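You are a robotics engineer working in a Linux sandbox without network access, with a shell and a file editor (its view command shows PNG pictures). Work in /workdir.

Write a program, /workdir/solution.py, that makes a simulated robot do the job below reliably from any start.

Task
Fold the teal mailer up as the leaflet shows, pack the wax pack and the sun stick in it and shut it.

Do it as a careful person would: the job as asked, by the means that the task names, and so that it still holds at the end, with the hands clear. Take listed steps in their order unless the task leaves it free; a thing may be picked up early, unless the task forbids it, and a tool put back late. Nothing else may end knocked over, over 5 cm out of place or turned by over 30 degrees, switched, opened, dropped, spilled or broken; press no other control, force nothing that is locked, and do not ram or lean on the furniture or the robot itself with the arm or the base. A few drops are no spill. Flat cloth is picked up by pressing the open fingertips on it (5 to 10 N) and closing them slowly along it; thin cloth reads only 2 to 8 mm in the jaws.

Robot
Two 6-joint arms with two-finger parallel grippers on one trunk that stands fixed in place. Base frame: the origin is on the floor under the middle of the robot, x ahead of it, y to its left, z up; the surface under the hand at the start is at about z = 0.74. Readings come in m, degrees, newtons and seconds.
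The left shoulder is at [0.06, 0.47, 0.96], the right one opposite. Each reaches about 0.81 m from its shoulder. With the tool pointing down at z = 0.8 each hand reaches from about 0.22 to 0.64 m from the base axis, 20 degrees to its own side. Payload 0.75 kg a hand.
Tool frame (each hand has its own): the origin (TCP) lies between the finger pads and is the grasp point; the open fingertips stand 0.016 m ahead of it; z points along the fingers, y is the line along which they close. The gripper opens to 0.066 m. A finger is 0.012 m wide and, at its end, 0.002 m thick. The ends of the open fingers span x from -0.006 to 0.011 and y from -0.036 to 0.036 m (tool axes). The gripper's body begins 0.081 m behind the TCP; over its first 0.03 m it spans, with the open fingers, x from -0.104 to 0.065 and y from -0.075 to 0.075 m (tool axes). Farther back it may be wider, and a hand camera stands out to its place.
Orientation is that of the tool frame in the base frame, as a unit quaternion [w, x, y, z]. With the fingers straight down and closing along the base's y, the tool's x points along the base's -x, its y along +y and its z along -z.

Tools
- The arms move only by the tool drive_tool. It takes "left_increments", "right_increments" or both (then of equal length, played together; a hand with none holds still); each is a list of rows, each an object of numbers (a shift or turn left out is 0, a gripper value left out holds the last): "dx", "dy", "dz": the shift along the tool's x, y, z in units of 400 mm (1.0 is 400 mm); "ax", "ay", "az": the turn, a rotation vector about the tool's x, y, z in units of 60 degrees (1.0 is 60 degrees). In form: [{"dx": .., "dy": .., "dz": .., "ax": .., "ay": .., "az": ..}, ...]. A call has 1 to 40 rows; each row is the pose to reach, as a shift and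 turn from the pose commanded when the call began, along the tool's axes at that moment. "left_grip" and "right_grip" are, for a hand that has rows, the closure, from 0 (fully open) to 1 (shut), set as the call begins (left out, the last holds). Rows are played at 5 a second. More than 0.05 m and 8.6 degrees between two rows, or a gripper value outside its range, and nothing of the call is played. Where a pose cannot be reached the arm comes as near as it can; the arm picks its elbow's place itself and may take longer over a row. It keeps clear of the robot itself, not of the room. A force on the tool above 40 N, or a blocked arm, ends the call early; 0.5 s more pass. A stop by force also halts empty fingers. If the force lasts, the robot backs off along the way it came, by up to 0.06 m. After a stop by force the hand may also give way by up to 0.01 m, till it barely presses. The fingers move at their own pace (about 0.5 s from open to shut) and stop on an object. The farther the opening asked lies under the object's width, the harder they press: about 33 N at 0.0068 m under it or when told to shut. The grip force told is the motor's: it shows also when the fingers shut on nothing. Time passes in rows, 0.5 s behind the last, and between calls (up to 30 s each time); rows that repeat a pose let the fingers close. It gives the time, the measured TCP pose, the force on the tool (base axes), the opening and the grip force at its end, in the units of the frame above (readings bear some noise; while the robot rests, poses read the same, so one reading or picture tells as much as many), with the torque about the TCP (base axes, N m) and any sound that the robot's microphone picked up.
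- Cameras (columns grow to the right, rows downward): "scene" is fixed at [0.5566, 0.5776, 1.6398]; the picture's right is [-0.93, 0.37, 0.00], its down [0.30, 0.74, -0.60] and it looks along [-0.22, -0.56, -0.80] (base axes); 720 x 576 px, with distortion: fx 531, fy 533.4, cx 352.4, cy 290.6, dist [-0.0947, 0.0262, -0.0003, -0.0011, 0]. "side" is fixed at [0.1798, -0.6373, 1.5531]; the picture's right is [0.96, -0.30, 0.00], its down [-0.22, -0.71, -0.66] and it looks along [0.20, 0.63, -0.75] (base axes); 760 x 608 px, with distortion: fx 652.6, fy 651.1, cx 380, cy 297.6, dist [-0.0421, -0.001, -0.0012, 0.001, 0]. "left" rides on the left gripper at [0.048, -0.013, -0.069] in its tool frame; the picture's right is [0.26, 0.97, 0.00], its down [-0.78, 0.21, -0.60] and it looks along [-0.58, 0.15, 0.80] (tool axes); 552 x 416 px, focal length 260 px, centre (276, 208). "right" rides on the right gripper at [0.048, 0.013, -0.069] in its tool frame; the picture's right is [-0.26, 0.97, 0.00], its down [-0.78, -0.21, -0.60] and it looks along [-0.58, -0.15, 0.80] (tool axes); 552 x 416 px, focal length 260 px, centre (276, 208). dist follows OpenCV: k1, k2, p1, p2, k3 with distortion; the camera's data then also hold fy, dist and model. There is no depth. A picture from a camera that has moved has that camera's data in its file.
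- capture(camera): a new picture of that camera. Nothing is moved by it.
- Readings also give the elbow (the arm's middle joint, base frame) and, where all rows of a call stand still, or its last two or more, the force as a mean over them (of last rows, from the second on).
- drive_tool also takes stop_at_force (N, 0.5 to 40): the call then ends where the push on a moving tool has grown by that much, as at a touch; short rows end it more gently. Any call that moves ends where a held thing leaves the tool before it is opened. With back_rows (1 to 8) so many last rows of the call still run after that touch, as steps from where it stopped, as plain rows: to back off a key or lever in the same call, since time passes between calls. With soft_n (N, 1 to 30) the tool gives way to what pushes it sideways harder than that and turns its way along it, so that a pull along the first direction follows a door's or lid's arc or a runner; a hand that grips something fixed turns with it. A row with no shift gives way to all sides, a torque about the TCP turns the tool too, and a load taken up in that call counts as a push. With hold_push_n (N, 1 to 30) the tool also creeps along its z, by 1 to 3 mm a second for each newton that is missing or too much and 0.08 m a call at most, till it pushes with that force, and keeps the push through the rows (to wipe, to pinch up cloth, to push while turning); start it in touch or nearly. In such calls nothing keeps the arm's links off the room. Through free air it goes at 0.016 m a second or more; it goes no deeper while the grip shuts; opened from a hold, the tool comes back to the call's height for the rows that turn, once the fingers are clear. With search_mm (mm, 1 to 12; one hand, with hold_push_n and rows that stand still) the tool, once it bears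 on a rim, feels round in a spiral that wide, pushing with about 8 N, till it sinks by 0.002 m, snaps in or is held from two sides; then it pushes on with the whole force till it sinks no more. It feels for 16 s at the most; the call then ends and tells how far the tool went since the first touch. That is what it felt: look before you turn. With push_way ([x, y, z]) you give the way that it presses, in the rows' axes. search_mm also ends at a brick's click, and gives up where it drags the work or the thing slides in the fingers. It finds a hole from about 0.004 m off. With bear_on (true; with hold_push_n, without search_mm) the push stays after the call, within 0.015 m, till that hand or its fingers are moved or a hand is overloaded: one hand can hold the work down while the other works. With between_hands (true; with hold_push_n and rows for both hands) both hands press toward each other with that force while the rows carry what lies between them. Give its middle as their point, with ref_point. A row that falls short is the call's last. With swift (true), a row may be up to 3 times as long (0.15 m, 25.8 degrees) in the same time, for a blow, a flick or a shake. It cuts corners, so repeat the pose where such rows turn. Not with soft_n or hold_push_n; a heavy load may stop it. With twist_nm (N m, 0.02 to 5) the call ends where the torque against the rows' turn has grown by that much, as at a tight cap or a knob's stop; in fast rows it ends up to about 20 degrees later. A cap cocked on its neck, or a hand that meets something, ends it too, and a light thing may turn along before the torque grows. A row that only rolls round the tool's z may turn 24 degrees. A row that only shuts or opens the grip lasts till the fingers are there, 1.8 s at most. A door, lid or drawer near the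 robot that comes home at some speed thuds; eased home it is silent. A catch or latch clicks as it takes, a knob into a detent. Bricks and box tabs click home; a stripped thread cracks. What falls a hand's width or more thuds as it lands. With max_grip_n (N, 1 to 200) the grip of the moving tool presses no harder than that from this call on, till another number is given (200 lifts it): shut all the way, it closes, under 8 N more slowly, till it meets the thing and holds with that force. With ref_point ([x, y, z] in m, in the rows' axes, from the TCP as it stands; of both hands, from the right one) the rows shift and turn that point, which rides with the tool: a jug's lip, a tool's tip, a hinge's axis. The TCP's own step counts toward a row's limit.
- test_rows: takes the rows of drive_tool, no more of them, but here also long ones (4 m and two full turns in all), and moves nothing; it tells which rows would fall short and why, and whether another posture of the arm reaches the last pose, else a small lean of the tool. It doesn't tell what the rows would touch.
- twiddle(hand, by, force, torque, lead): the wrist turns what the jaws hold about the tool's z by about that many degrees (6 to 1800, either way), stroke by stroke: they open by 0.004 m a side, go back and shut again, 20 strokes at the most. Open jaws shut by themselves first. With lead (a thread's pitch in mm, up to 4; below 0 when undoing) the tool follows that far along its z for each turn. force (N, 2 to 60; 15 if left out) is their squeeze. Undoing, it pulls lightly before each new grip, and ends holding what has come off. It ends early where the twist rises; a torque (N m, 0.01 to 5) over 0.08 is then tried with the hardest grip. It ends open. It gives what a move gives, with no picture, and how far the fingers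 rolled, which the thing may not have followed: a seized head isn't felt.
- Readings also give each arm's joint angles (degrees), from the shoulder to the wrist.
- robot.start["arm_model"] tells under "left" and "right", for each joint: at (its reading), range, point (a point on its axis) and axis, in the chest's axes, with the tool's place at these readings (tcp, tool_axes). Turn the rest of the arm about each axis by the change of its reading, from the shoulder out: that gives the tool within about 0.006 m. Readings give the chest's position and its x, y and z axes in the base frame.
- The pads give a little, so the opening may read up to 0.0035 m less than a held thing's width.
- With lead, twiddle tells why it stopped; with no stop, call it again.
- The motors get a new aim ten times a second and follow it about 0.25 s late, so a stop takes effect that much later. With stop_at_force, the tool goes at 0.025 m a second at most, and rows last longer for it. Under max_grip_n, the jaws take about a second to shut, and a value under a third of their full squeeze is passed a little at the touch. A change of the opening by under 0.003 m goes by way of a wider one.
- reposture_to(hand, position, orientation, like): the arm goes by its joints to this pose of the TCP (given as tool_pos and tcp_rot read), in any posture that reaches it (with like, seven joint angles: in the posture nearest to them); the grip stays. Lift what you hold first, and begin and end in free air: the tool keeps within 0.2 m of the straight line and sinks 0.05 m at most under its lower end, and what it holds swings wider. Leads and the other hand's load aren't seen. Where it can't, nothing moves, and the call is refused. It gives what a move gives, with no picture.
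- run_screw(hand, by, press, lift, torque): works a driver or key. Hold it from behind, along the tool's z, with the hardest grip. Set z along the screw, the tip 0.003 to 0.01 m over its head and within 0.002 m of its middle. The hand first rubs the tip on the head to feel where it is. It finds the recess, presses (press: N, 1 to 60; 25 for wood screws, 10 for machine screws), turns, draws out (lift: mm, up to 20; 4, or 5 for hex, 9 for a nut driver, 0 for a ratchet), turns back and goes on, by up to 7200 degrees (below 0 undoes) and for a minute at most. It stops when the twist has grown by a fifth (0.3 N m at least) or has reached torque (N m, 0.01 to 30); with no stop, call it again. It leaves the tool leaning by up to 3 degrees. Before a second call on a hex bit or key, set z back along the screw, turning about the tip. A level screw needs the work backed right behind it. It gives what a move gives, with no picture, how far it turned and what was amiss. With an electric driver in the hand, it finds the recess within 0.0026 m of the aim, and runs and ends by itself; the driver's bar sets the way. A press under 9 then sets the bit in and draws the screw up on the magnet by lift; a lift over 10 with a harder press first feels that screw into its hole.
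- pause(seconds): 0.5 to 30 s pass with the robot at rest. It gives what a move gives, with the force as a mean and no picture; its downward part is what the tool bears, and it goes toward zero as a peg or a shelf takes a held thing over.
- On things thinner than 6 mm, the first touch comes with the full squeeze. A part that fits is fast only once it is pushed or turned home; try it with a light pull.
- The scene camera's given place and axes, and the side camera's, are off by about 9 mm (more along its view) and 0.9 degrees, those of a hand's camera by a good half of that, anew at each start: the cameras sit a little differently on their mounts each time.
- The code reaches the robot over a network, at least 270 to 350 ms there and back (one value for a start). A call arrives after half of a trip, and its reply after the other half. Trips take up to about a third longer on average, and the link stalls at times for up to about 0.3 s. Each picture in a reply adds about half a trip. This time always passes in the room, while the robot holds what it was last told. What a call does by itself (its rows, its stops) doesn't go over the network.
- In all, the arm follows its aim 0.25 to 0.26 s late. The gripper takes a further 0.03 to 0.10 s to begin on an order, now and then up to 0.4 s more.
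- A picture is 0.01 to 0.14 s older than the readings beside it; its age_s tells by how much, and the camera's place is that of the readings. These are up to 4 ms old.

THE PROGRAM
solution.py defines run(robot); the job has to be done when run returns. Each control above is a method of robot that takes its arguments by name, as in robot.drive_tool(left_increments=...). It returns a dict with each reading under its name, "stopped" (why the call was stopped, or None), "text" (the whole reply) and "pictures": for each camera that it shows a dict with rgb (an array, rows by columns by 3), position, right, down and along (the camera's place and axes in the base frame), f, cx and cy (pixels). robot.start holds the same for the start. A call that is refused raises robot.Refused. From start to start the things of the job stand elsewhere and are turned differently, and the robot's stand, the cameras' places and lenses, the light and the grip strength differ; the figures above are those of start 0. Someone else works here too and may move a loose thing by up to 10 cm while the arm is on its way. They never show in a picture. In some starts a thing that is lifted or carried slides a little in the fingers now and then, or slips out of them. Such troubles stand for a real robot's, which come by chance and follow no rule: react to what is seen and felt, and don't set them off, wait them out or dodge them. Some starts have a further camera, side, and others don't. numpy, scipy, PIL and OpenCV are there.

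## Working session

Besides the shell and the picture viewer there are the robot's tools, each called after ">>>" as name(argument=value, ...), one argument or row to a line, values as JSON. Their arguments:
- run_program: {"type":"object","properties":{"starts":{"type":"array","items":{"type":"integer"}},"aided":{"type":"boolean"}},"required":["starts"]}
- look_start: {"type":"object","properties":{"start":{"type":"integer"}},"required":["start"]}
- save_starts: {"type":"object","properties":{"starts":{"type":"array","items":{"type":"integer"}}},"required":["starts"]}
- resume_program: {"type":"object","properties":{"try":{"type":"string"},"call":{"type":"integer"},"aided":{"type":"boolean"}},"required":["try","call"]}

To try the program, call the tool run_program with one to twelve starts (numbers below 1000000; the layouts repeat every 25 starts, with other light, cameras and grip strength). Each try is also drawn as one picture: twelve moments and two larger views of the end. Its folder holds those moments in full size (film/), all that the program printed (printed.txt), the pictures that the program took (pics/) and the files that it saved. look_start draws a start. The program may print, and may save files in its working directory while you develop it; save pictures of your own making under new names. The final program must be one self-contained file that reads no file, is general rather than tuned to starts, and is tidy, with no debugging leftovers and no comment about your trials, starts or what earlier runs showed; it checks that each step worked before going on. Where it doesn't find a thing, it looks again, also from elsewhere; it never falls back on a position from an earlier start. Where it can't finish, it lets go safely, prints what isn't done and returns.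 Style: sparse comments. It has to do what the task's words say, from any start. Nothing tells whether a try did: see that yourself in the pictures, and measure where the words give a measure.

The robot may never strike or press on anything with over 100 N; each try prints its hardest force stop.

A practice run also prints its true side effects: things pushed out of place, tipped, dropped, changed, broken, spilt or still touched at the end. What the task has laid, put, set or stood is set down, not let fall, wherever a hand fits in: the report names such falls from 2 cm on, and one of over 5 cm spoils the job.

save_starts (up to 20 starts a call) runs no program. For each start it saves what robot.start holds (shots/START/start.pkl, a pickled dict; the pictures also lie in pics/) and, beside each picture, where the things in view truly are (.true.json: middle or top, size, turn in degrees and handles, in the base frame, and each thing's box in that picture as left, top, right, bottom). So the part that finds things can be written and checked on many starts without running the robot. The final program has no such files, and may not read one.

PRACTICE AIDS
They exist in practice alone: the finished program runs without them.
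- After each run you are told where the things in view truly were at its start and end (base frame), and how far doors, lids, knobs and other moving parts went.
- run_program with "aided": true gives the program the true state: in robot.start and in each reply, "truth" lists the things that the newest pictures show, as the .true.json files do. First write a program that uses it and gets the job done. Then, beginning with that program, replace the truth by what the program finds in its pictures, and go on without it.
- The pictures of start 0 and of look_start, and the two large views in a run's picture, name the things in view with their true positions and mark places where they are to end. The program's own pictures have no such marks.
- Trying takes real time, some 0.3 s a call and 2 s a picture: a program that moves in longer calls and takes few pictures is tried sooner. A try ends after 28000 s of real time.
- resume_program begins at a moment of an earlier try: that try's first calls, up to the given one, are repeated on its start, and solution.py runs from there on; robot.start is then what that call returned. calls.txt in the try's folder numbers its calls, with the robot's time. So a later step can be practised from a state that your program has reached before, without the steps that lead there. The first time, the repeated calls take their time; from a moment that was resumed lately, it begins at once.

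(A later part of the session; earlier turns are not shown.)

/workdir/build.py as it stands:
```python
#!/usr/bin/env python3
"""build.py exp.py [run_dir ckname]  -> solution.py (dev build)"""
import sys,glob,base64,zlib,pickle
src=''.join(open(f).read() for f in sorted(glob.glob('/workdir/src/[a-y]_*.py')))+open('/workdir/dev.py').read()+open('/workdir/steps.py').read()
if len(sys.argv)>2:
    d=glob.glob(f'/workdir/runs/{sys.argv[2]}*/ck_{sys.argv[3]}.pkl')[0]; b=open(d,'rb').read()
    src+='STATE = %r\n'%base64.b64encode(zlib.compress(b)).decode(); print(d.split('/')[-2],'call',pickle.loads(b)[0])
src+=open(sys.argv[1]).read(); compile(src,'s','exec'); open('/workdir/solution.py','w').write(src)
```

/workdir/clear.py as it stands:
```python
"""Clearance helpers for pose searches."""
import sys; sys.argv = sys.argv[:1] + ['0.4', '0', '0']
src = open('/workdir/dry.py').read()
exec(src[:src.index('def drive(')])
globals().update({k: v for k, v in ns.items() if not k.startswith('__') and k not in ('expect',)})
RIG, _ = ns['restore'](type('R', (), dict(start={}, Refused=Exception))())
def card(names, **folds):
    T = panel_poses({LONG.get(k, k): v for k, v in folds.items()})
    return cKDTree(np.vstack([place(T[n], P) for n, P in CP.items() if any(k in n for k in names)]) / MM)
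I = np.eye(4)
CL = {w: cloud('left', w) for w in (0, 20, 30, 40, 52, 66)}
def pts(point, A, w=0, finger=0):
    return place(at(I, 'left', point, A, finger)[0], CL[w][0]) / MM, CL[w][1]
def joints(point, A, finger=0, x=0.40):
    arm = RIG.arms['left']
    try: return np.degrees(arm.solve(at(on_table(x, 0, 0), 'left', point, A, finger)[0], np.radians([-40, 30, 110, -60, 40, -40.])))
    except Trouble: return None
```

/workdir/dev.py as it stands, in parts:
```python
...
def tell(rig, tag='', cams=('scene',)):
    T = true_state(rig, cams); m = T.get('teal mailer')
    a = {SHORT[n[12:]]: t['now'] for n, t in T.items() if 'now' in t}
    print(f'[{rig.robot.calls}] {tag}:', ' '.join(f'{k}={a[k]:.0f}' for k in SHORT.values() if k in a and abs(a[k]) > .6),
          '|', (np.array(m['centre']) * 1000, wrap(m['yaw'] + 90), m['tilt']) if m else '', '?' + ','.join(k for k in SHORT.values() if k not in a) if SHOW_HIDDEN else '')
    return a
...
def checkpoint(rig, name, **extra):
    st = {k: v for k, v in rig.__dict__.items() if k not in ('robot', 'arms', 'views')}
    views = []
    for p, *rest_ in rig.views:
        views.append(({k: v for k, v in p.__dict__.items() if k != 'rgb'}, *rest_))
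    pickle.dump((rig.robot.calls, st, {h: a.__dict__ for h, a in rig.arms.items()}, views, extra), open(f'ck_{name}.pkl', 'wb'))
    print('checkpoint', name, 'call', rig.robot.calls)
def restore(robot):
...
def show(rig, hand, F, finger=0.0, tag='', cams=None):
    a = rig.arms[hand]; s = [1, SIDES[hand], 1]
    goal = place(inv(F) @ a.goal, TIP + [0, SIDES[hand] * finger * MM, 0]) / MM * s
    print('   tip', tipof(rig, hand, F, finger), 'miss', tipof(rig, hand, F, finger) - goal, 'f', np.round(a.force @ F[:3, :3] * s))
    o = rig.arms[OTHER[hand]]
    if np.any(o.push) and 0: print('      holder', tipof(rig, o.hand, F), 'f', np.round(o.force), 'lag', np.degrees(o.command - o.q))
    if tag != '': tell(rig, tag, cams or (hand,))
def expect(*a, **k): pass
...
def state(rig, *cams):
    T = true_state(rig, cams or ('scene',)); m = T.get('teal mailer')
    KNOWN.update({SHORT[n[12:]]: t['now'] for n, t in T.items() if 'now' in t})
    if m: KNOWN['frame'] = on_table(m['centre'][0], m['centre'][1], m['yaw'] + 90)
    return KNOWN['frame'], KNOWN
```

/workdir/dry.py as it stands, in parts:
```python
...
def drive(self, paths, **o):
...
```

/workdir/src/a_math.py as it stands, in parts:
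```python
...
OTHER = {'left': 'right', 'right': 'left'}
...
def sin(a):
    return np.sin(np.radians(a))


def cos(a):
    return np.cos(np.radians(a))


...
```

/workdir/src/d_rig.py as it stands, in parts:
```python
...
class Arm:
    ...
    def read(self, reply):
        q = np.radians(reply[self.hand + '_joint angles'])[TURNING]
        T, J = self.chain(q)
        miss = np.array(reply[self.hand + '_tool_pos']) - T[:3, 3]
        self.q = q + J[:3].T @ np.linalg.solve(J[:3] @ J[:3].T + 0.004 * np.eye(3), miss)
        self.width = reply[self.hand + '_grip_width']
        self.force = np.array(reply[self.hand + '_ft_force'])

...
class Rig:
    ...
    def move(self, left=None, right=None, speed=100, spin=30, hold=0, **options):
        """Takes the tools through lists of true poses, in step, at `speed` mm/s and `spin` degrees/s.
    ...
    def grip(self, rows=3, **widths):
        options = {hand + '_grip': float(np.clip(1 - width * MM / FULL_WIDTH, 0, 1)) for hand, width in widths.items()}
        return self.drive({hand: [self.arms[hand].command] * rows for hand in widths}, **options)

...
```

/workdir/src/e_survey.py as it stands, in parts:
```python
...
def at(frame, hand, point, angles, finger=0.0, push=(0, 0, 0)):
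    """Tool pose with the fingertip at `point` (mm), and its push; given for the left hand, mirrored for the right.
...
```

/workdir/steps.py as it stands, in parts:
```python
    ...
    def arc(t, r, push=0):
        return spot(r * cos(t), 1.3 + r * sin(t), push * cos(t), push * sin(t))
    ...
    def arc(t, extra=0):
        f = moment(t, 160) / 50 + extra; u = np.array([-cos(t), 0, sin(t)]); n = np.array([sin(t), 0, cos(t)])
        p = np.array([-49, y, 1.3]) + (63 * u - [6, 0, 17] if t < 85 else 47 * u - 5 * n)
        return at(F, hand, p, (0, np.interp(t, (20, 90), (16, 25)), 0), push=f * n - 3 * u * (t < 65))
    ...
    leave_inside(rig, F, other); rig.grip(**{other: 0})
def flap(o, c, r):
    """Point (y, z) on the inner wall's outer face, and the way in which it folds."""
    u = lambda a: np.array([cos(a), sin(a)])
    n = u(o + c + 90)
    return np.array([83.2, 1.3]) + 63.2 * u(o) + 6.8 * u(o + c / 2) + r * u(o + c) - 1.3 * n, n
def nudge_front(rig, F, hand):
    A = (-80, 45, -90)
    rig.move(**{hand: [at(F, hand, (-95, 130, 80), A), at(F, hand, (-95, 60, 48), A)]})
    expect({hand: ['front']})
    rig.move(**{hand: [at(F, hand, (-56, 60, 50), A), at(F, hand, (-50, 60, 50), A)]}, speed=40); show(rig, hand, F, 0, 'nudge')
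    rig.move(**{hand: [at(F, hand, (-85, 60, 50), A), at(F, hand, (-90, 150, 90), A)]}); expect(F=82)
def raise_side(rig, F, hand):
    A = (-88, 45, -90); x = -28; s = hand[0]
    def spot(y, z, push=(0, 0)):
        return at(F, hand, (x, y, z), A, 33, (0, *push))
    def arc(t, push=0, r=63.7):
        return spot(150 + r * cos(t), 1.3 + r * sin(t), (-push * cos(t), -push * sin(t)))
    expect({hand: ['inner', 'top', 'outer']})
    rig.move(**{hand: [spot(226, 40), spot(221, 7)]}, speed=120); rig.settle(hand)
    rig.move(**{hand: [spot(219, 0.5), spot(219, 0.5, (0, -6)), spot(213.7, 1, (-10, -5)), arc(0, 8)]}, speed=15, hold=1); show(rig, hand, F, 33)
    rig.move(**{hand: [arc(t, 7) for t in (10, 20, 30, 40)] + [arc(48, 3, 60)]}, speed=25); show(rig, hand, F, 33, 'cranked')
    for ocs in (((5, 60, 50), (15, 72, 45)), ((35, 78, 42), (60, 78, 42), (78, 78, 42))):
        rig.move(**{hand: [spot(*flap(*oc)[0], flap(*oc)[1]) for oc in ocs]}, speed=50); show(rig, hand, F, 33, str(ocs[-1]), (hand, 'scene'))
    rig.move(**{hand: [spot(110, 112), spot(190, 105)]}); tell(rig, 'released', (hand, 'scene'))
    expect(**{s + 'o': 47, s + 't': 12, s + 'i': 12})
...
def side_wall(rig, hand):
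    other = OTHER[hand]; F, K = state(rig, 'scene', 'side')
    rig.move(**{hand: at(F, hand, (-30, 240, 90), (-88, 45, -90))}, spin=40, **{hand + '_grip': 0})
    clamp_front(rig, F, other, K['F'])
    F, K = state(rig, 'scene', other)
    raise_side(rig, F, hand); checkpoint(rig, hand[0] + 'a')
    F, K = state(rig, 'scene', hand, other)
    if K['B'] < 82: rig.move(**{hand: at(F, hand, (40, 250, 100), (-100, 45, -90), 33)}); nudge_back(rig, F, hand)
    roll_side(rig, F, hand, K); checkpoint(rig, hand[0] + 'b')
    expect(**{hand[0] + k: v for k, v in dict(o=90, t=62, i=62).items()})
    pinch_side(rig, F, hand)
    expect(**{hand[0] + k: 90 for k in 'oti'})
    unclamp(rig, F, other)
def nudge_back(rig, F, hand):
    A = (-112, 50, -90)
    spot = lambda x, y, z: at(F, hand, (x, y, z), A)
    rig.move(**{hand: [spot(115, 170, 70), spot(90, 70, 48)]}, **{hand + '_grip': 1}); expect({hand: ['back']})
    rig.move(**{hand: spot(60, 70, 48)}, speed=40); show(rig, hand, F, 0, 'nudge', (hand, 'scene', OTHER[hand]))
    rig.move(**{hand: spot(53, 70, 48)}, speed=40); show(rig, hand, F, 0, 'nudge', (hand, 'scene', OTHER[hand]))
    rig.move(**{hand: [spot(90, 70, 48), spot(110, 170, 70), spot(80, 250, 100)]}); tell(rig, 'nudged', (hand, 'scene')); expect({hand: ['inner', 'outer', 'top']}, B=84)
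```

```bash
cd /workdir && python3 - <<'E'
s=open('steps.py').read()
a=s.index("def flap("); b=s.index("def nudge_front")
s=s[:a]+'''def flap(o, t, i, r):
    """Point (y, z) on the inner wall's outer face, and the way in which it folds."""
    u = lambda a: np.array([cos(a), sin(a)])
    n = u(o + t + i + 90)
    return np.array([83.2, 1.3]) + 63.2 * u(o) + 6.8 * u(o + t) + r * u(o + t + i) - 1.3 * n, n
'''+s[b:]
a=s.index("    for ocs in (((5, 60, 50)"); b=s.index("CLAMP = ")
s=s[:a]+'''    A = (-88, 52, -90)
    rig.move(**{hand: [arc(35, r=66), arc(20, r=66), spot(205, 6), spot(183, 5)]}, speed=50); show(rig, hand, F, 33, 'under')
    for ocs in (((5, 15, 20, 30), (20, 18, 22, 30)), ((40, 20, 22, 30), (60, 20, 22, 30), (82, 20, 22, 30))):
        rig.move(**{hand: [spot(*flap(*oc)[0], flap(*oc)[1]) for oc in ocs]}, speed=50); show(rig, hand, F, 33, str(ocs[-1]), (hand, 'scene'))
    rig.move(**{hand: [spot(120, 85), spot(200, 75)]}); tell(rig, 'released', (hand, 'scene'))
    expect(**{s + 'o': 45, s + 't': 10, s + 'i': 12})
ROLL = (0, 22, 180)
def roll_side(rig, F, hand, K):
    s = hand[0]; w = 36; x = -2
    def spot(y, z, push=(0, 0)):
        return at(F, hand, (x, y, z), ROLL, w / 2, (0, *push))
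    o, t, i = K[s + 'o'], K[s + 't'], K[s + 'i']
    y, z = flap(o, t, i, 62)[0][0], flap(o, t, i, 15)[0][1]
    rig.move(**{hand: [at(F, hand, (x - 20, y + 85, z + 30), ROLL), spot(y + 35, z)]}, spin=40, **{hand + '_grip': 1 - w / 66}); show(rig, hand, F, w / 2, 'before')
    for ocs in (((65, 15, 15, 18), (90, 25, 15, 18)), ((90, 50, 15, 18), (90, 75, 15, 18)), ((90, 88, 15, 19), (90, 88, 35, 24))):
        rig.move(**{hand: [spot(*flap(*oc)[0], 2 * flap(*oc)[1]) for oc in ocs]}, speed=30); show(rig, hand, F, w / 2, str(ocs[-1]), (hand,))
    rig.move(**{hand: spot(55, 34, (0, -2))}, speed=30); show(rig, hand, F, w / 2, 'down', (hand,))
def pinch_side(rig, F, hand):
    x = -2
    rig.grip(**{hand: 24})
    rig.move(**{hand: at(F, hand, (x, 78, 32), ROLL)}, speed=30); show(rig, hand, F, 0, 'w24')
    rig.drive({hand: [rig.arms[hand].command] * 8}, max_grip_n=10, **{hand + '_grip': 1}); show(rig, hand, F, 0, 'shut'); print(rig.arms[hand].width)
    rig.move(**{hand: at(F, hand, (x, 80, 24), ROLL, push=(0, 0, -12))}, speed=15); show(rig, hand, F, 0, 'dragged'); print(rig.arms[hand].width)
    rig.drive({hand: [rig.arms[hand].command] * 4}, max_grip_n=200, **{hand + '_grip': 1}); show(rig, hand, F, 0, 'hard'); print(rig.arms[hand].width)
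    rig.grip(**{hand: 25}); tell(rig, 'open', (hand,))
    rig.move(**{hand: [at(F, hand, (x, 80, 85), ROLL), at(F, hand, (-30, 150, 110), ROLL)]}); tell(rig, 'done', (hand, 'scene'))
'''+s[b:]
s=s.replace("""    raise_side(rig, F, hand); checkpoint(rig, hand[0] + 'a')
    F, K = state(rig, 'scene', hand, other)
    if K['B'] < 82: rig.move(**{hand: at(F, hand, (40, 250, 100), (-100, 45, -90), 33)}); nudge_back(rig, F, hand)
""","""    if K['B'] < 82: nudge_back(rig, F, hand); rig.grip(**{hand: 66})
    checkpoint(rig, hand[0] + 'n')
    raise_side(rig, F, hand); checkpoint(rig, hand[0] + 'a')
    F, K = state(rig, 'scene', hand, other)
""")
s=s.replace("    rig.move(**{hand: spot(53, 70, 48)}, speed=40); show(rig, hand, F, 0, 'nudge', (hand, 'scene', OTHER[hand]))\n","").replace("spot(60, 70, 48)}, speed=40); show(rig, hand, F, 0, 'nudge', (hand, 'scene', OTHER[hand]))","spot(55, 70, 48)}, speed=40); show(rig, hand, F, 0, 'nudge', (hand,))")
open('steps.py','w').write(s)
s=open('dev.py').read()
s=s.replace("if k in a and abs(a[k]) > .6","if k in a and abs(a[k]) > 2.6")
open('dev.py','w').write(s)
E
cat > x15.py <<'E'
def run(robot):
    rig, _ = restore(robot)
    side_wall(rig, 'right')
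    checkpoint(rig, 's1')
E
./build.py x15.py 034 e2 && ./dry.py 0.395 -0.002 -4 B=63 Lid=6 F=90 lw=11 lfe=87 lbe=92 rfe=87 rbe=92 | grep  '!' | cut -c1-220
```

```text
034_start6 call 267
  !nudge_back:899 r:finger-right wing 0.8 13; r:finger-lid 4.8 14; r:finger-back 5.9 14; r:rail-right wing 1.0 14
  !nudge_back:900 r:finger-lid 1.8 2; r:finger-right wing 0.1 2; r:rail-right wing 0.7 1
  !nudge_back:901 r:finger-lid 4.3 0; r:finger-right wing 0.9 3; r:rail-right wing 1.1 0
  !roll_side:860 r:finger-front 3.3 3
  !pinch_side:863 r:finger-right front ear 3.5 2; r:finger-front 2.4 1
  !pinch_side:865 r:finger-right front ear 1.4 0; r:finger-right back ear 3.7 0
  !pinch_side:866 r:finger-right front ear 0.6 1; r:finger-right back ear 4.8 2; r:finger-front 2.0 2
  !pinch_side:867 r:finger-right front ear 0.6 2; r:finger-right back ear 4.8 3; r:finger-front 2.0 3
  !pinch_side:868 r:finger-front 1.7 2; r:finger-right back ear 6.6 2
  !unclamp:880 l:finger-front 0.8 1
```

>>> resume_program(
  try="runs/034_start6",
  call=267,
  aided=true,
)

```text
start 6: the program crashed; ended at 436 s after 3 calls; force stops 0; side effects: none; picture: runs/035_start6/film.png
truly, at the start (base frame, m): teal mailer middle [0.37, 0.003, 0.741], turned -113.0 degrees; wax pack middle [0.418, 0.376, 0.75], turned -17.0 degrees; teal mailer inside top [0.373, 0.001, 0.743], turned -113.0 degrees; sun stick middle [0.482, -0.311, 0.749], turned -20.0 degrees; teal mailer right outer wall middle [0.325, -0.103, 0.741], turned to -0.0 degrees (shut 90.0, open 0.0); teal mailer right wall top middle [0.312, -0.135, 0.741], turned to -0.0 degrees (shut 90.0, open 0.0); teal mailer right back ear middle [0.403, -0.121, 0.741], turned to 0.0 degrees (shut 90.0, open 0.0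); teal mailer right inner wall middle [0.298, -0.167, 0.741], turned to -0.0 degrees (shut 90.0, open 0.0); teal mailer right front ear middle [0.258, -0.06, 0.741], turned to -0.0 degrees (shut 90.0, open 0.0); teal mailer back wall middle [0.444, -0.029, 0.741], turned to -0.0 degrees (shut 90.0, open 0.0); teal mailer right lid wing middle [0.479, -0.147, 0.741], turned to 0.0 degrees (shut 90.0, open 0.0); teal mailer front wall middle [0.296, 0.034, 0.741], turned to 0.0 degrees (shut 90.0, open 0.0); teal mailer left front ear middle [0.336, 0.127, 0.741], turned to -0.0 degrees (shut 90.0, open 0.0); teal mailer lid middle [0.517, -0.059, 0.741], turned to -0.0 degrees (shut 90.0, open 0.0); teal mailer left outer wall middle [0.414, 0.109, 0.741], turned to -0.0 degrees (shut 90.0, open 0.0); teal mailer left wall top middle [0.428, 0.141, 0.741], turned to -0.0 degrees (shut 90.0, open 0.0)
truly, at the end (base frame, m): teal mailer middle [0.407, -0.001, 0.741], turned -94.0 degrees; wax pack middle [0.418, 0.376, 0.75], turned -17.0 degrees; teal mailer inside top [0.411, -0.001, 0.743], turned -94.0 degrees; sun stick middle [0.482, -0.311, 0.749], turned -20.0 degrees; teal mailer left inner wall middle [0.42, 0.182, 0.743], turned to 1.0 degrees (shut 90.0, open 0.0); teal mailer right inner wall middle [0.393, -0.184, 0.742], turned to -0.0 degrees (shut 90.0, open 0.0); teal mailer left wall top middle [0.417, 0.148, 0.742], turned to 1.0 degrees (shut 90.0, open 0.0); teal mailer left front ear middle [0.373, 0.083, 0.777], turned to 86.9 degrees (shut 90.0, open 0.0); teal mailer right wall top middle [0.396, -0.151, 0.742], turned to 0.8 degrees (shut 90.0, open 0.0); teal mailer left outer wall middle [0.415, 0.114, 0.742], turned to 0.0 degrees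 (shut 90.0, open 0.0); teal mailer left lid wing middle [0.505, 0.087, 0.842], turned to 11.2 degrees (shut 90.0, open 0.0); teal mailer left back ear middle [0.456, 0.075, 0.778], turned to 92.0 degrees (shut 90.0, open 0.0); teal mailer right outer wall middle [0.398, -0.116, 0.742], turned to 0.1 degrees (shut 90.0, open 0.0); teal mailer right front ear middle [0.361, -0.08, 0.777], turned to 84.5 degrees (shut 90.0, open 0.0); teal mailer right back ear middle [0.445, -0.083, 0.778], turned to 93.3 degrees (shut 90.0, open 0.0); teal mailer right lid wing middle [0.496, -0.103, 0.841], turned to -1.2 degrees (shut 90.0, open 0.0)
truly, parts that move: teal mailer right outer wall turns from 90 (shut) to 0 (open) degrees: -0 at the start, -0 to 0.1 on the way, 0.1 at the end; teal mailer right wall top turns from 90 (shut) to 0 (open) degrees: -0 at the start, -0 to 0.8 on the way, 0.8 at the end; teal mailer right back ear turns from 90 (shut) to 0 (open) degrees: 0 at the start, -7.8 to 172 on the way, 93.3 at the end; teal mailer right inner wall turns from 90 (shut) to 0 (open) degrees: -0 at the start, -0 to -0 on the way, -0 at the end; teal mailer right front ear turns from 90 (shut) to 0 (open) degrees: -0 at the start, -0.9 to 155.2 on the way, 84.5 at the end; teal mailer back wall turns from 90 (shut) to 0 (open) degrees: -0 at the start, -0 to 70.5 on the way, 62 at the end; teal mailer right lid wing turns from 90 (shut) to 0 (open) degrees: 0 at the start, -1.2 to 0 on the way, -1.2 at the end; teal mailer front wall turns from 90 (shut) to 0 (open) degrees: 0 at the start, 0 to 86.7 on the way, 69.3 at the end
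Traceback (most recent call last):
  File "solution.py", line 905, in run
    side_wall(rig, 'right')
    ~~~~~~~~~^^^^^^^^^^^^^^
  File "solution.py", line 885, in side_wall
    clamp_front(rig, F, other, K['F'])
                               ~^^^^^
KeyError: 'F'
```

```bash
cd /workdir; grep -vE "^   tip" runs/035*/printed.txt | sed 's/(array//' | cut -c1-150 | head -14
```

```text
Traceback (most recent call last):
  File "solution.py", line 905, in run
    side_wall(rig, 'right')
    ~~~~~~~~~^^^^^^^^^^^^^^
  File "solution.py", line 885, in side_wall
    clamp_front(rig, F, other, K['F'])
                               ~^^^^^
KeyError: 'F'
```

```bash
cd /workdir; ls; wc -l src/*.py dev.py steps.py build.py dry.py clear.py x15.py; cat x15.py; cat build.py
```

```text
build.py
clear.py
dev.py
dry.py
ik.py
load.py
log.pkl
mm.py
mm.sh
montage.py
old
pics
plot.py
runs
shots
solution.py
src
start0
steps.py
tmp
x1.py
x10.py
x11.py
x12.py
x13.py
x14.py
x15.py
x2.py
x3.py
x4.py
x5.py
x6.py
x7.py
x8.py
x9.py
   91 src/a_math.py
   78 src/b_card.py
  140 src/c_sight.py
  263 src/d_rig.py
   59 src/e_survey.py
   72 dev.py
  198 steps.py
    8 build.py
   80 dry.py
   17 clear.py
    4 x15.py
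 1010 total
def run(robot):
    rig, _ = restore(robot)
    side_wall(rig, 'right')
    checkpoint(rig, 's1')
#!/usr/bin/env python3
"""build.py exp.py [run_dir ckname]  -> solution.py (dev build)"""
import sys,glob,base64,zlib,pickle
src=''.join(open(f).read() for f in sorted(glob.glob('/workdir/src/[a-y]_*.py')))+open('/workdir/dev.py').read()+open('/workdir/steps.py').read()
if len(sys.argv)>2:
    d=glob.glob(f'/workdir/runs/{sys.argv[2]}*/ck_{sys.argv[3]}.pkl')[0]; b=open(d,'rb').read()
    src+='STATE = %r\n'%base64.b64encode(zlib.compress(b)).decode(); print(d.split('/')[-2],'call',pickle.loads(b)[0])
src+=open(sys.argv[1]).read(); compile(src,'s','exec'); open('/workdir/solution.py','w').write(src)
```

```bash
cd /workdir; cat src/a_math.py src/b_card.py src/d_rig.py
```

```text
"""Folds the teal mailer, packs the wax pack and the sun stick in it and shuts it."""
import cv2
import numpy as np
from scipy.optimize import least_squares
from scipy.spatial.transform import Rotation

MM = 0.001
TABLE = 0.74
HANDS = ('left', 'right')
SIDES = {'left': 1, 'right': -1}
OTHER = {'left': 'right', 'right': 'left'}
UP = np.array([0.0, 0.0, 1.0])
inv = np.linalg.inv


class Trouble(Exception):
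    pass


def unit(v):
    v = np.asarray(v, float)
    return v / np.linalg.norm(v)


def sin(a):
    return np.sin(np.radians(a))


def cos(a):
    return np.cos(np.radians(a))


def wrap(a):
    return (a + 180) % 360 - 180


def turn(v):
    return cv2.Rodrigues(np.array(v, float))[0]


def turn_of(R):
    return Rotation.from_matrix(R).as_rotvec()


def pose(p, R):
    T = np.eye(4)
    T[:3, :3], T[:3, 3] = R, p
    return T


def about(point, rotvec):
    R = turn(rotvec)
    return pose(point - R @ point, R)


def nudge(v):
    return pose(v[:3], turn(v[3:6]))


def twist(T):
    return np.r_[T[:3, 3], turn_of(T[:3, :3])]


def on_table(x, y, yaw):
    return pose([x, y, TABLE], turn(UP * np.radians(yaw)))


def place(T, P):
    return np.asarray(P) @ T[:3, :3].T + T[:3, 3]


def shifted(T, d):
    return pose(T[:3, 3] + d, T[:3, :3])


def aim(z, y):
    z = unit(z)
    x = unit(np.cross(y, z))
    return np.column_stack([x, np.cross(z, x), z])


def between(A, B, t):
    R = A[:3, :3] @ turn(t * turn_of(A[:3, :3].T @ B[:3, :3]))
    return pose(A[:3, 3] + t * (B[:3, 3] - A[:3, 3]), R)


def gap(A, B):
    v = twist(inv(A) @ B)
    return np.linalg.norm(v[:3]), np.degrees(np.linalg.norm(v[3:]))


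# The mailer's frame: x toward the lid, y along the floor's long side, z up from the table.
CARD = 2.6
WALL = 63.0


def mirrored(half):
    return half + [(x, -y) for x, y in half[::-1]]


def die_cut():
    """name: (parent, hinge point, hinge axis, outline), parents first."""
    cut = {
        'floor': (None, (0, 0), (0, 1), mirrored([(49, 83.2), (-49, 83.2)])),
        'front': ('floor', (-49, 0), (0, 1),
                  mirrored([(-49, 80), (-112, 80), (-112, 11.3), (-106.3, 9), (-102.3, 3)])),
        'back': ('floor', (49, 0), (0, -1), mirrored([(112, 80), (49, 80)])),
        'lid': ('back', (112, 0), (0, -1), mirrored([(206.5, 72), (112, 72)])),
        'tuck': ('lid', (206.5, 0), (0, -1),
                 mirrored([(263.8, 44), (262.2, 53), (257.5, 60.7), (251, 65.3), (245, 67), (206.5, 67.3)])),
    }
    ear = [(109.9, 80), (108.5, 101), (95, 125), (55.5, 125), (52, 121.5), (52, 80)]
    side = {
        'outer': ('floor', 83.2, [(49.5, 83.2), (49.5, 146.4), (-49.5, 146.4), (-49.5, 83.2)]),
        'top': ('outer', 146.4, [(46, 146.4), (46, 153.2), (-46, 153.2), (-46, 146.4)]),
        'inner': ('top', 153.2, [(45.7, 153.2), (42.7, 213.7), (-42.7, 213.7), (-45.7, 153.2)]),
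        'front ear': ('front', 80, [(-x, y) for x, y in ear[::-1]]),
        'back ear': ('back', 80, ear),
        'wing': ('lid', 72, [(200, 72), (180, 126), (156, 126), (142.8, 117), (132.8, 108),
                             (125.3, 99.5), (118.8, 88.5), (112.5, 72)]),
    }
    for hand, s in SIDES.items():
        for name, (parent, y, outline) in side.items():
            cut[f'{hand} {name}'] = (f'{hand} {parent}' if parent in side else parent, (0, s * y), (s, 0),
                                     [(u, s * v) for u, v in outline[::s]])
    return {name: (parent, np.r_[point, CARD / 2] * MM, np.r_[axis, 0.0],
                   np.array([(x, y, CARD / 2) for x, y in outline]) * MM)
            for name, (parent, point, axis, outline) in cut.items()}


PANELS = die_cut()


def panel_poses(folds):
    T = {None: np.eye(4)}
    for name, (parent, point, axis, _) in PANELS.items():
        T[name] = T[parent] @ about(point, axis * np.radians(folds.get(name, 0.0)))
    return T


def flat_mask(x, y):
    """The flat blank drawn on the grid with these coordinates."""
    mask = np.zeros((len(y), len(x)), np.uint8)
    for *_, outline in PANELS.values():
        px = (outline[:, :2] - [x[0], y[0]]) / (x[1] - x[0])
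        cv2.fillPoly(mask, [np.int32(np.round(px * 16))], 1, shift=4)
    return mask


def rim_samples(step=4 * MM):
    """Points along every panel's border: panel, point, outward normal, and whether it is a cut edge."""
    x, y = np.arange(-0.15, 0.3, MM / 2), np.arange(-0.25, 0.25, MM / 2)
    mask = flat_mask(x, y)
    found = []
    for name, (*_, outline) in PANELS.items():
        for a, b in zip(outline, np.roll(outline, -1, 0)):
            length = np.linalg.norm(b - a)
            count = int((length - 2 * MM) / step)
            normal = np.cross(unit(b - a), UP)
            for i in range(count):
                p = a + unit(b - a) * (1.5 * MM + (length - 3 * MM) * (i + 0.5) / count)
                col, row = np.int32(((p + 4.5 * MM * normal)[:2] - [x[0], y[0]]) / (MM / 2))
                found.append((name, p, normal, not mask[row, col]))
    return [np.array(column) for column in zip(*found)]


RIM_PANEL, RIM_POINT, RIM_NORMAL, RIM_CUT = rim_samples()


TIP = np.array([3.7, 0.0, 17.0]) * MM
FULL_WIDTH = 0.066
PLAY = np.radians([0.35, 0.65, 0.46, 0.18, 0.13, 0.3])
STIFFNESS = np.array([85, 260, 260, 55, 80, 30])
TURNING = [0, 1, 3, 4, 5, 6]


def read_pose(reply, hand):
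    w, x, y, z = reply[hand + '_tcp_rot']
    return pose(reply[hand + '_tool_pos'], Rotation.from_quat([x, y, z, w]).as_matrix())


class Arm:
    """Kinematics of one arm as it is read, and the errors between that and the truth."""
    # Joint zeros, the arm's footing, the camera on the hand.
    SPREAD = np.r_[0.02, 0.01, 0.01, 0.05, 0.05, 0.05, 0.008, 0.005, 0.002, [0.006] * 3, [0.004] * 3, [0.006] * 3]

    def __init__(self, start, hand):
        model = start['arm_model'][hand]
        chest = pose(start['chest position'], np.array(start['chest axes']).T)
        self.hand = hand
        self.zero = np.radians(model['at'])[TURNING]
        self.range = np.radians(model['range'])[TURNING]
        self.points = place(chest, np.array(model['point'])[TURNING])
        self.axes = np.array([chest[:3, :3] @ unit(model['axis'][j]) for j in TURNING])
        self.home = chest @ pose(model['tcp'], turn(turn_of(np.array(model['tool_axes']).T)))
        self.mount = inv(read_pose(start, hand)) @ Picture(hand, start['pictures'][hand]).told
        self.errors = np.zeros(18)
        self.mount_errors = []
        self.read(start)
        self.told = read_pose(start, hand)
        self.aimed = self.q.copy()
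        self.lead = np.zeros(6)
        self.push = np.zeros(3)

    def chain(self, q):
        T, points, axes = np.eye(4), [], []
        for point, axis, angle in zip(self.points, self.axes, q - self.zero):
            points.append(place(T, point))
            axes.append(T[:3, :3] @ axis)
            T = T @ about(point, axis * angle)
        T = T @ self.home
        return T, np.vstack([np.cross(axes, place(T, TIP) - points).T, 0.2 * np.transpose(axes)])

    def footing(self, errors):
        return shifted(about(self.points[1], errors[9:12]), errors[6:9])

    def truly(self, q, errors=None):
        errors = self.errors if errors is None else errors
        return self.footing(errors) @ self.chain(q + errors[:6])[0]

    def camera(self, q, errors=None):
        errors = self.errors if errors is None else errors
        return self.truly(q, errors) @ self.mount @ nudge(errors[12:])

    def solve(self, goal, q, wrist=True):
        """Joint readings for a true pose, the wrist bent down; without `wrist`, for the fingertip's place alone."""
        goal, q = inv(self.footing(self.errors)) @ goal, q + self.errors[:6]
        n = 6 if wrist else 3
        for _ in range(60):
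            T, J = self.chain(q)
            miss = np.r_[place(goal, TIP) - place(T, TIP), 0.2 * turn_of(goal[:3, :3] @ T[:3, :3].T)][:n]
            if np.linalg.norm(miss) < 3e-5:
                break
            dq = np.linalg.solve(J[:n, :n].T @ J[:n, :n] + 2e-5 * np.eye(n), J[:n, :n].T @ miss)
            q[:n] += dq / max(1, np.abs(dq).max() / 0.3)
        if wrist and q[4] < 0:
            q[3:] = q[3] + np.pi, -q[4], q[5] + np.pi
        q = np.radians(wrap(np.degrees(q - self.errors[:6])))
        if np.linalg.norm(miss) > 2 * MM or np.any(np.abs(q - self.range.mean(1)) > np.ptp(self.range, axis=1) / 2):
            raise Trouble(f'the {self.hand} hand cannot reach {np.round(goal[:3, 3], 3)}')
        return q

    def strain(self, q, push):
        """How far the soft joints must be led for the fingertip to exert this force."""
        return self.chain(q)[1][:3].T @ push / STIFFNESS

    def read(self, reply):
        q = np.radians(reply[self.hand + '_joint angles'])[TURNING]
        T, J = self.chain(q)
        miss = np.array(reply[self.hand + '_tool_pos']) - T[:3, 3]
        self.q = q + J[:3].T @ np.linalg.solve(J[:3] @ J[:3].T + 0.004 * np.eye(3), miss)
        self.width = reply[self.hand + '_grip_width']
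        self.force = np.array(reply[self.hand + '_ft_force'])

    @property
    def now(self):
        return self.truly(self.q)

    @property
    def command(self):
        return self.aimed + self.lead + self.strain(self.aimed, self.push)

    @property
    def goal(self):
        return self.truly(self.aimed)


class Rig:
    """Moves the arms in true coordinates and takes pictures with true camera poses."""

    def __init__(self, robot):
        self.robot = robot
        self.arms = {hand: Arm(robot.start, hand) for hand in HANDS}
        self.fixed = {name: np.zeros(6) for name in ('scene', 'side') if name in robot.start['pictures']}
        self.views = []
        self.blanks = []

    def drive(self, paths, **options):
        """Plays joint paths, each joint led by its friction's play."""
        paths = self.subdivided(paths)
        for first in range(0, len(next(iter(paths.values()))), 40):
            for hand, path in paths.items():
                arm, rows = self.arms[hand], []
                poses = [arm.chain(q)[0] for q in path[first:first + 40]]
                for T in poses:
                    v = twist(inv(arm.told) @ T)
                    v = np.r_[v[:3] / 0.4, np.degrees(v[3:]) / 60]
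                    rows.append(dict(zip(('dx', 'dy', 'dz', 'ax', 'ay', 'az'), map(float, v))))
                options[hand + '_increments'] = rows
                arm.next = poses[-1]
            reply = self.robot.drive_tool(**options)
            for hand, arm in self.arms.items():
                arm.read(reply)
                if hand in paths:
                    arm.told = arm.next
            short = [hand for hand in paths if f'{hand} hand out of reach' in reply['text']]
            if reply['stopped']:
                self.stopped(reply, paths)
                return reply
            if short:
                self.stopped(reply, short)
                raise Trouble(f'the {short[0]} hand fell short')
        return reply

    def subdivided(self, paths):
        fine = {hand: [] for hand in paths}
        last = {hand: (self.arms[hand].told, self.arms[hand].q) for hand in paths}
        for row in zip(*paths.values()):
            poses = {hand: (self.arms[hand].chain(q)[0], q) for hand, q in zip(paths, row)}
            count = int(max(np.max(np.divide(gap(last[hand][0], poses[hand][0]), (0.042, 7.6))) for hand in paths)) + 1
            for hand, q in zip(paths, row):
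                fine[hand] += list(np.linspace(last[hand][1], q, count + 1)[1:])
            last = poses
        return fine

    def stopped(self, reply, paths):
        print('stopped:', reply['stopped'])
        for hand in paths:
            arm = self.arms[hand]
            arm.told, arm.aimed = read_pose(reply, hand), arm.q.copy()
            arm.lead, arm.push = np.zeros(6), np.zeros(3)

    def move(self, left=None, right=None, speed=100, spin=30, hold=0, **options):
        """Takes the tools through lists of true poses, in step, at `speed` mm/s and `spin` degrees/s.

        Each pose comes paired with the force that the fingertip is to exert there.
        """
        ways = {}
        for (hand, arm), way in zip(self.arms.items(), (left, right)):
            if way is not None:
                ways[hand] = [(arm.goal, arm.push, arm.aimed)]
                for T, push in way if isinstance(way, list) else [way]:
                    ways[hand].append((T, push, arm.solve(T, ways[hand][-1][2])))
        legs = max(map(len, ways.values())) - 1
        ways = {hand: way + way[-1:] * (legs + 1 - len(way)) for hand, way in ways.items()}

        def rows(a, b):
            shift, angle = gap(a[0], b[0])
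            swing = np.degrees(np.abs(b[2] - a[2]).max())
            times = shift / MM / speed, angle / spin, swing / spin / 1.2, np.linalg.norm(a[1] - b[1]) / 25, 0.1
            return int(np.ceil(5 * max(times) - 0.01))
        counts = [max(rows(*way[i:i + 2]) for way in ways.values()) for i in range(legs)]
        plans = {}
        for hand, way in ways.items():
            arm = self.arms[hand]
            q, lead, path = arm.aimed, arm.lead, []
            strained = q + arm.strain(q, arm.push)
            for (A, first, a), (B, second, b), count in zip(way, way[1:], counts):
                for t in np.arange(1, count + 1) / count:
                    push = first + t * (second - first)
                    q = arm.solve(between(A, B, t), a + t * (b - a), wrist=False)
                    step = q + arm.strain(q, push) - strained
                    strained, lead = strained + step, np.clip(lead + 6 * step, -PLAY, PLAY)
                    path.append(strained + lead)
            plans[hand] = q, lead, push, path + path[-1:] * hold
        for hand, plan in plans.items():
            self.arms[hand].aimed, self.arms[hand].lead, self.arms[hand].push = plan[:3]
        return self.drive({hand: plan[3] for hand, plan in plans.items()}, **options)

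    def miss(self, hand):
        arm = self.arms[hand]
        return place(arm.now, TIP) - place(arm.goal, TIP)

    def settle(self, *hands, within=1.2, tries=4):
        """In free air, corrects what friction has left of the last move."""
        for _ in range(tries):
            paths = {}
            for hand in hands:
                arm = self.arms[hand]
                if np.linalg.norm(self.miss(hand)) > within * MM:
                    J = arm.chain(arm.q)[1][:3, :3]
                    short = np.r_[np.linalg.solve(J.T @ J + 0.002 * np.eye(3), J.T @ -self.miss(hand)), 0, 0, 0]
                    lag = arm.aimed + arm.lead - arm.q
                    slack = np.where(np.abs(short) > 0.0012, np.maximum(0.85 * PLAY - lag * np.sign(short), 0), 0)
                    arm.lead = np.clip(arm.lead + 0.8 * short + slack * np.sign(short), -2.5 * PLAY, 2.5 * PLAY)
                    paths[hand] = [arm.aimed + arm.lead]
            if not paths:
                return
            self.drive(paths)

    def grip(self, rows=3, **widths):
        options = {hand + '_grip': float(np.clip(1 - width * MM / FULL_WIDTH, 0, 1)) for hand, width in widths.items()}
        return self.drive({hand: [self.arms[hand].command] * rows for hand in widths}, **options)

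    def look(self, camera):
        picture = Picture(camera, self.robot.capture(camera=camera)['pictures'][camera])
        if camera in self.arms:
            picture.joints = self.arms[camera].q.copy()
        return self.posed(picture)

    def posed(self, picture):
        if picture.camera in self.arms:
            picture.pose = self.arms[picture.camera].camera(picture.joints)
        else:
            picture.pose = picture.told @ nudge(self.fixed[picture.camera])
        return picture

    def calibrate(self):
        """Fits the arms' and cameras' errors, and the blank's places, to all views of the flat blank."""
        names = list(self.arms) + list(self.fixed)
        parts = [arm.errors for arm in self.arms.values()] + list(self.fixed.values()) + self.blanks
        cuts = np.cumsum([len(part) for part in parts])[:-1]

        def misfit(v):
            split = np.split(v, cuts)
            errors, blanks = dict(zip(names, split)), split[len(names):]
            out = []
            for picture, lying, seen, weight in self.views:
                e = errors[picture.camera]
                if picture.camera in self.arms:
                    C = self.arms[picture.camera].camera(picture.joints, e)
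                else:
                    C = picture.told @ nudge(e)
                out.append(soft(weight @ twist(inv(on_table(*blanks[lying]) @ seen) @ C), 3))
            for hand, arm in self.arms.items():
                out.append(errors[hand] / Arm.SPREAD)
                if arm.mount_errors:
                    out.append((errors[hand][12:] - np.median(arm.mount_errors, 0)) / np.repeat([0.4 * MM, 0.004], 3))
            out += [errors[name] / [0.006, 0.006, 0.012, 0.012, 0.012, 0.012] for name in self.fixed]
            return np.concatenate(out)
        scale = np.r_[np.full(cuts[len(names) - 1], 0.01), [0.01, 0.01, 1] * len(self.blanks)]
        fit = least_squares(misfit, np.concatenate(parts), x_scale=scale, max_nfev=15, ftol=1e-3)
        split = np.split(fit.x, cuts)
        for name, errors in zip(names, split):
            if name in self.arms:
                self.arms[name].errors = errors
            else:
                self.fixed[name] = errors
        self.blanks = split[len(names):]
        return np.linalg.norm(fit.fun[:6 * len(self.views)].reshape(-1, 6), axis=1)
```

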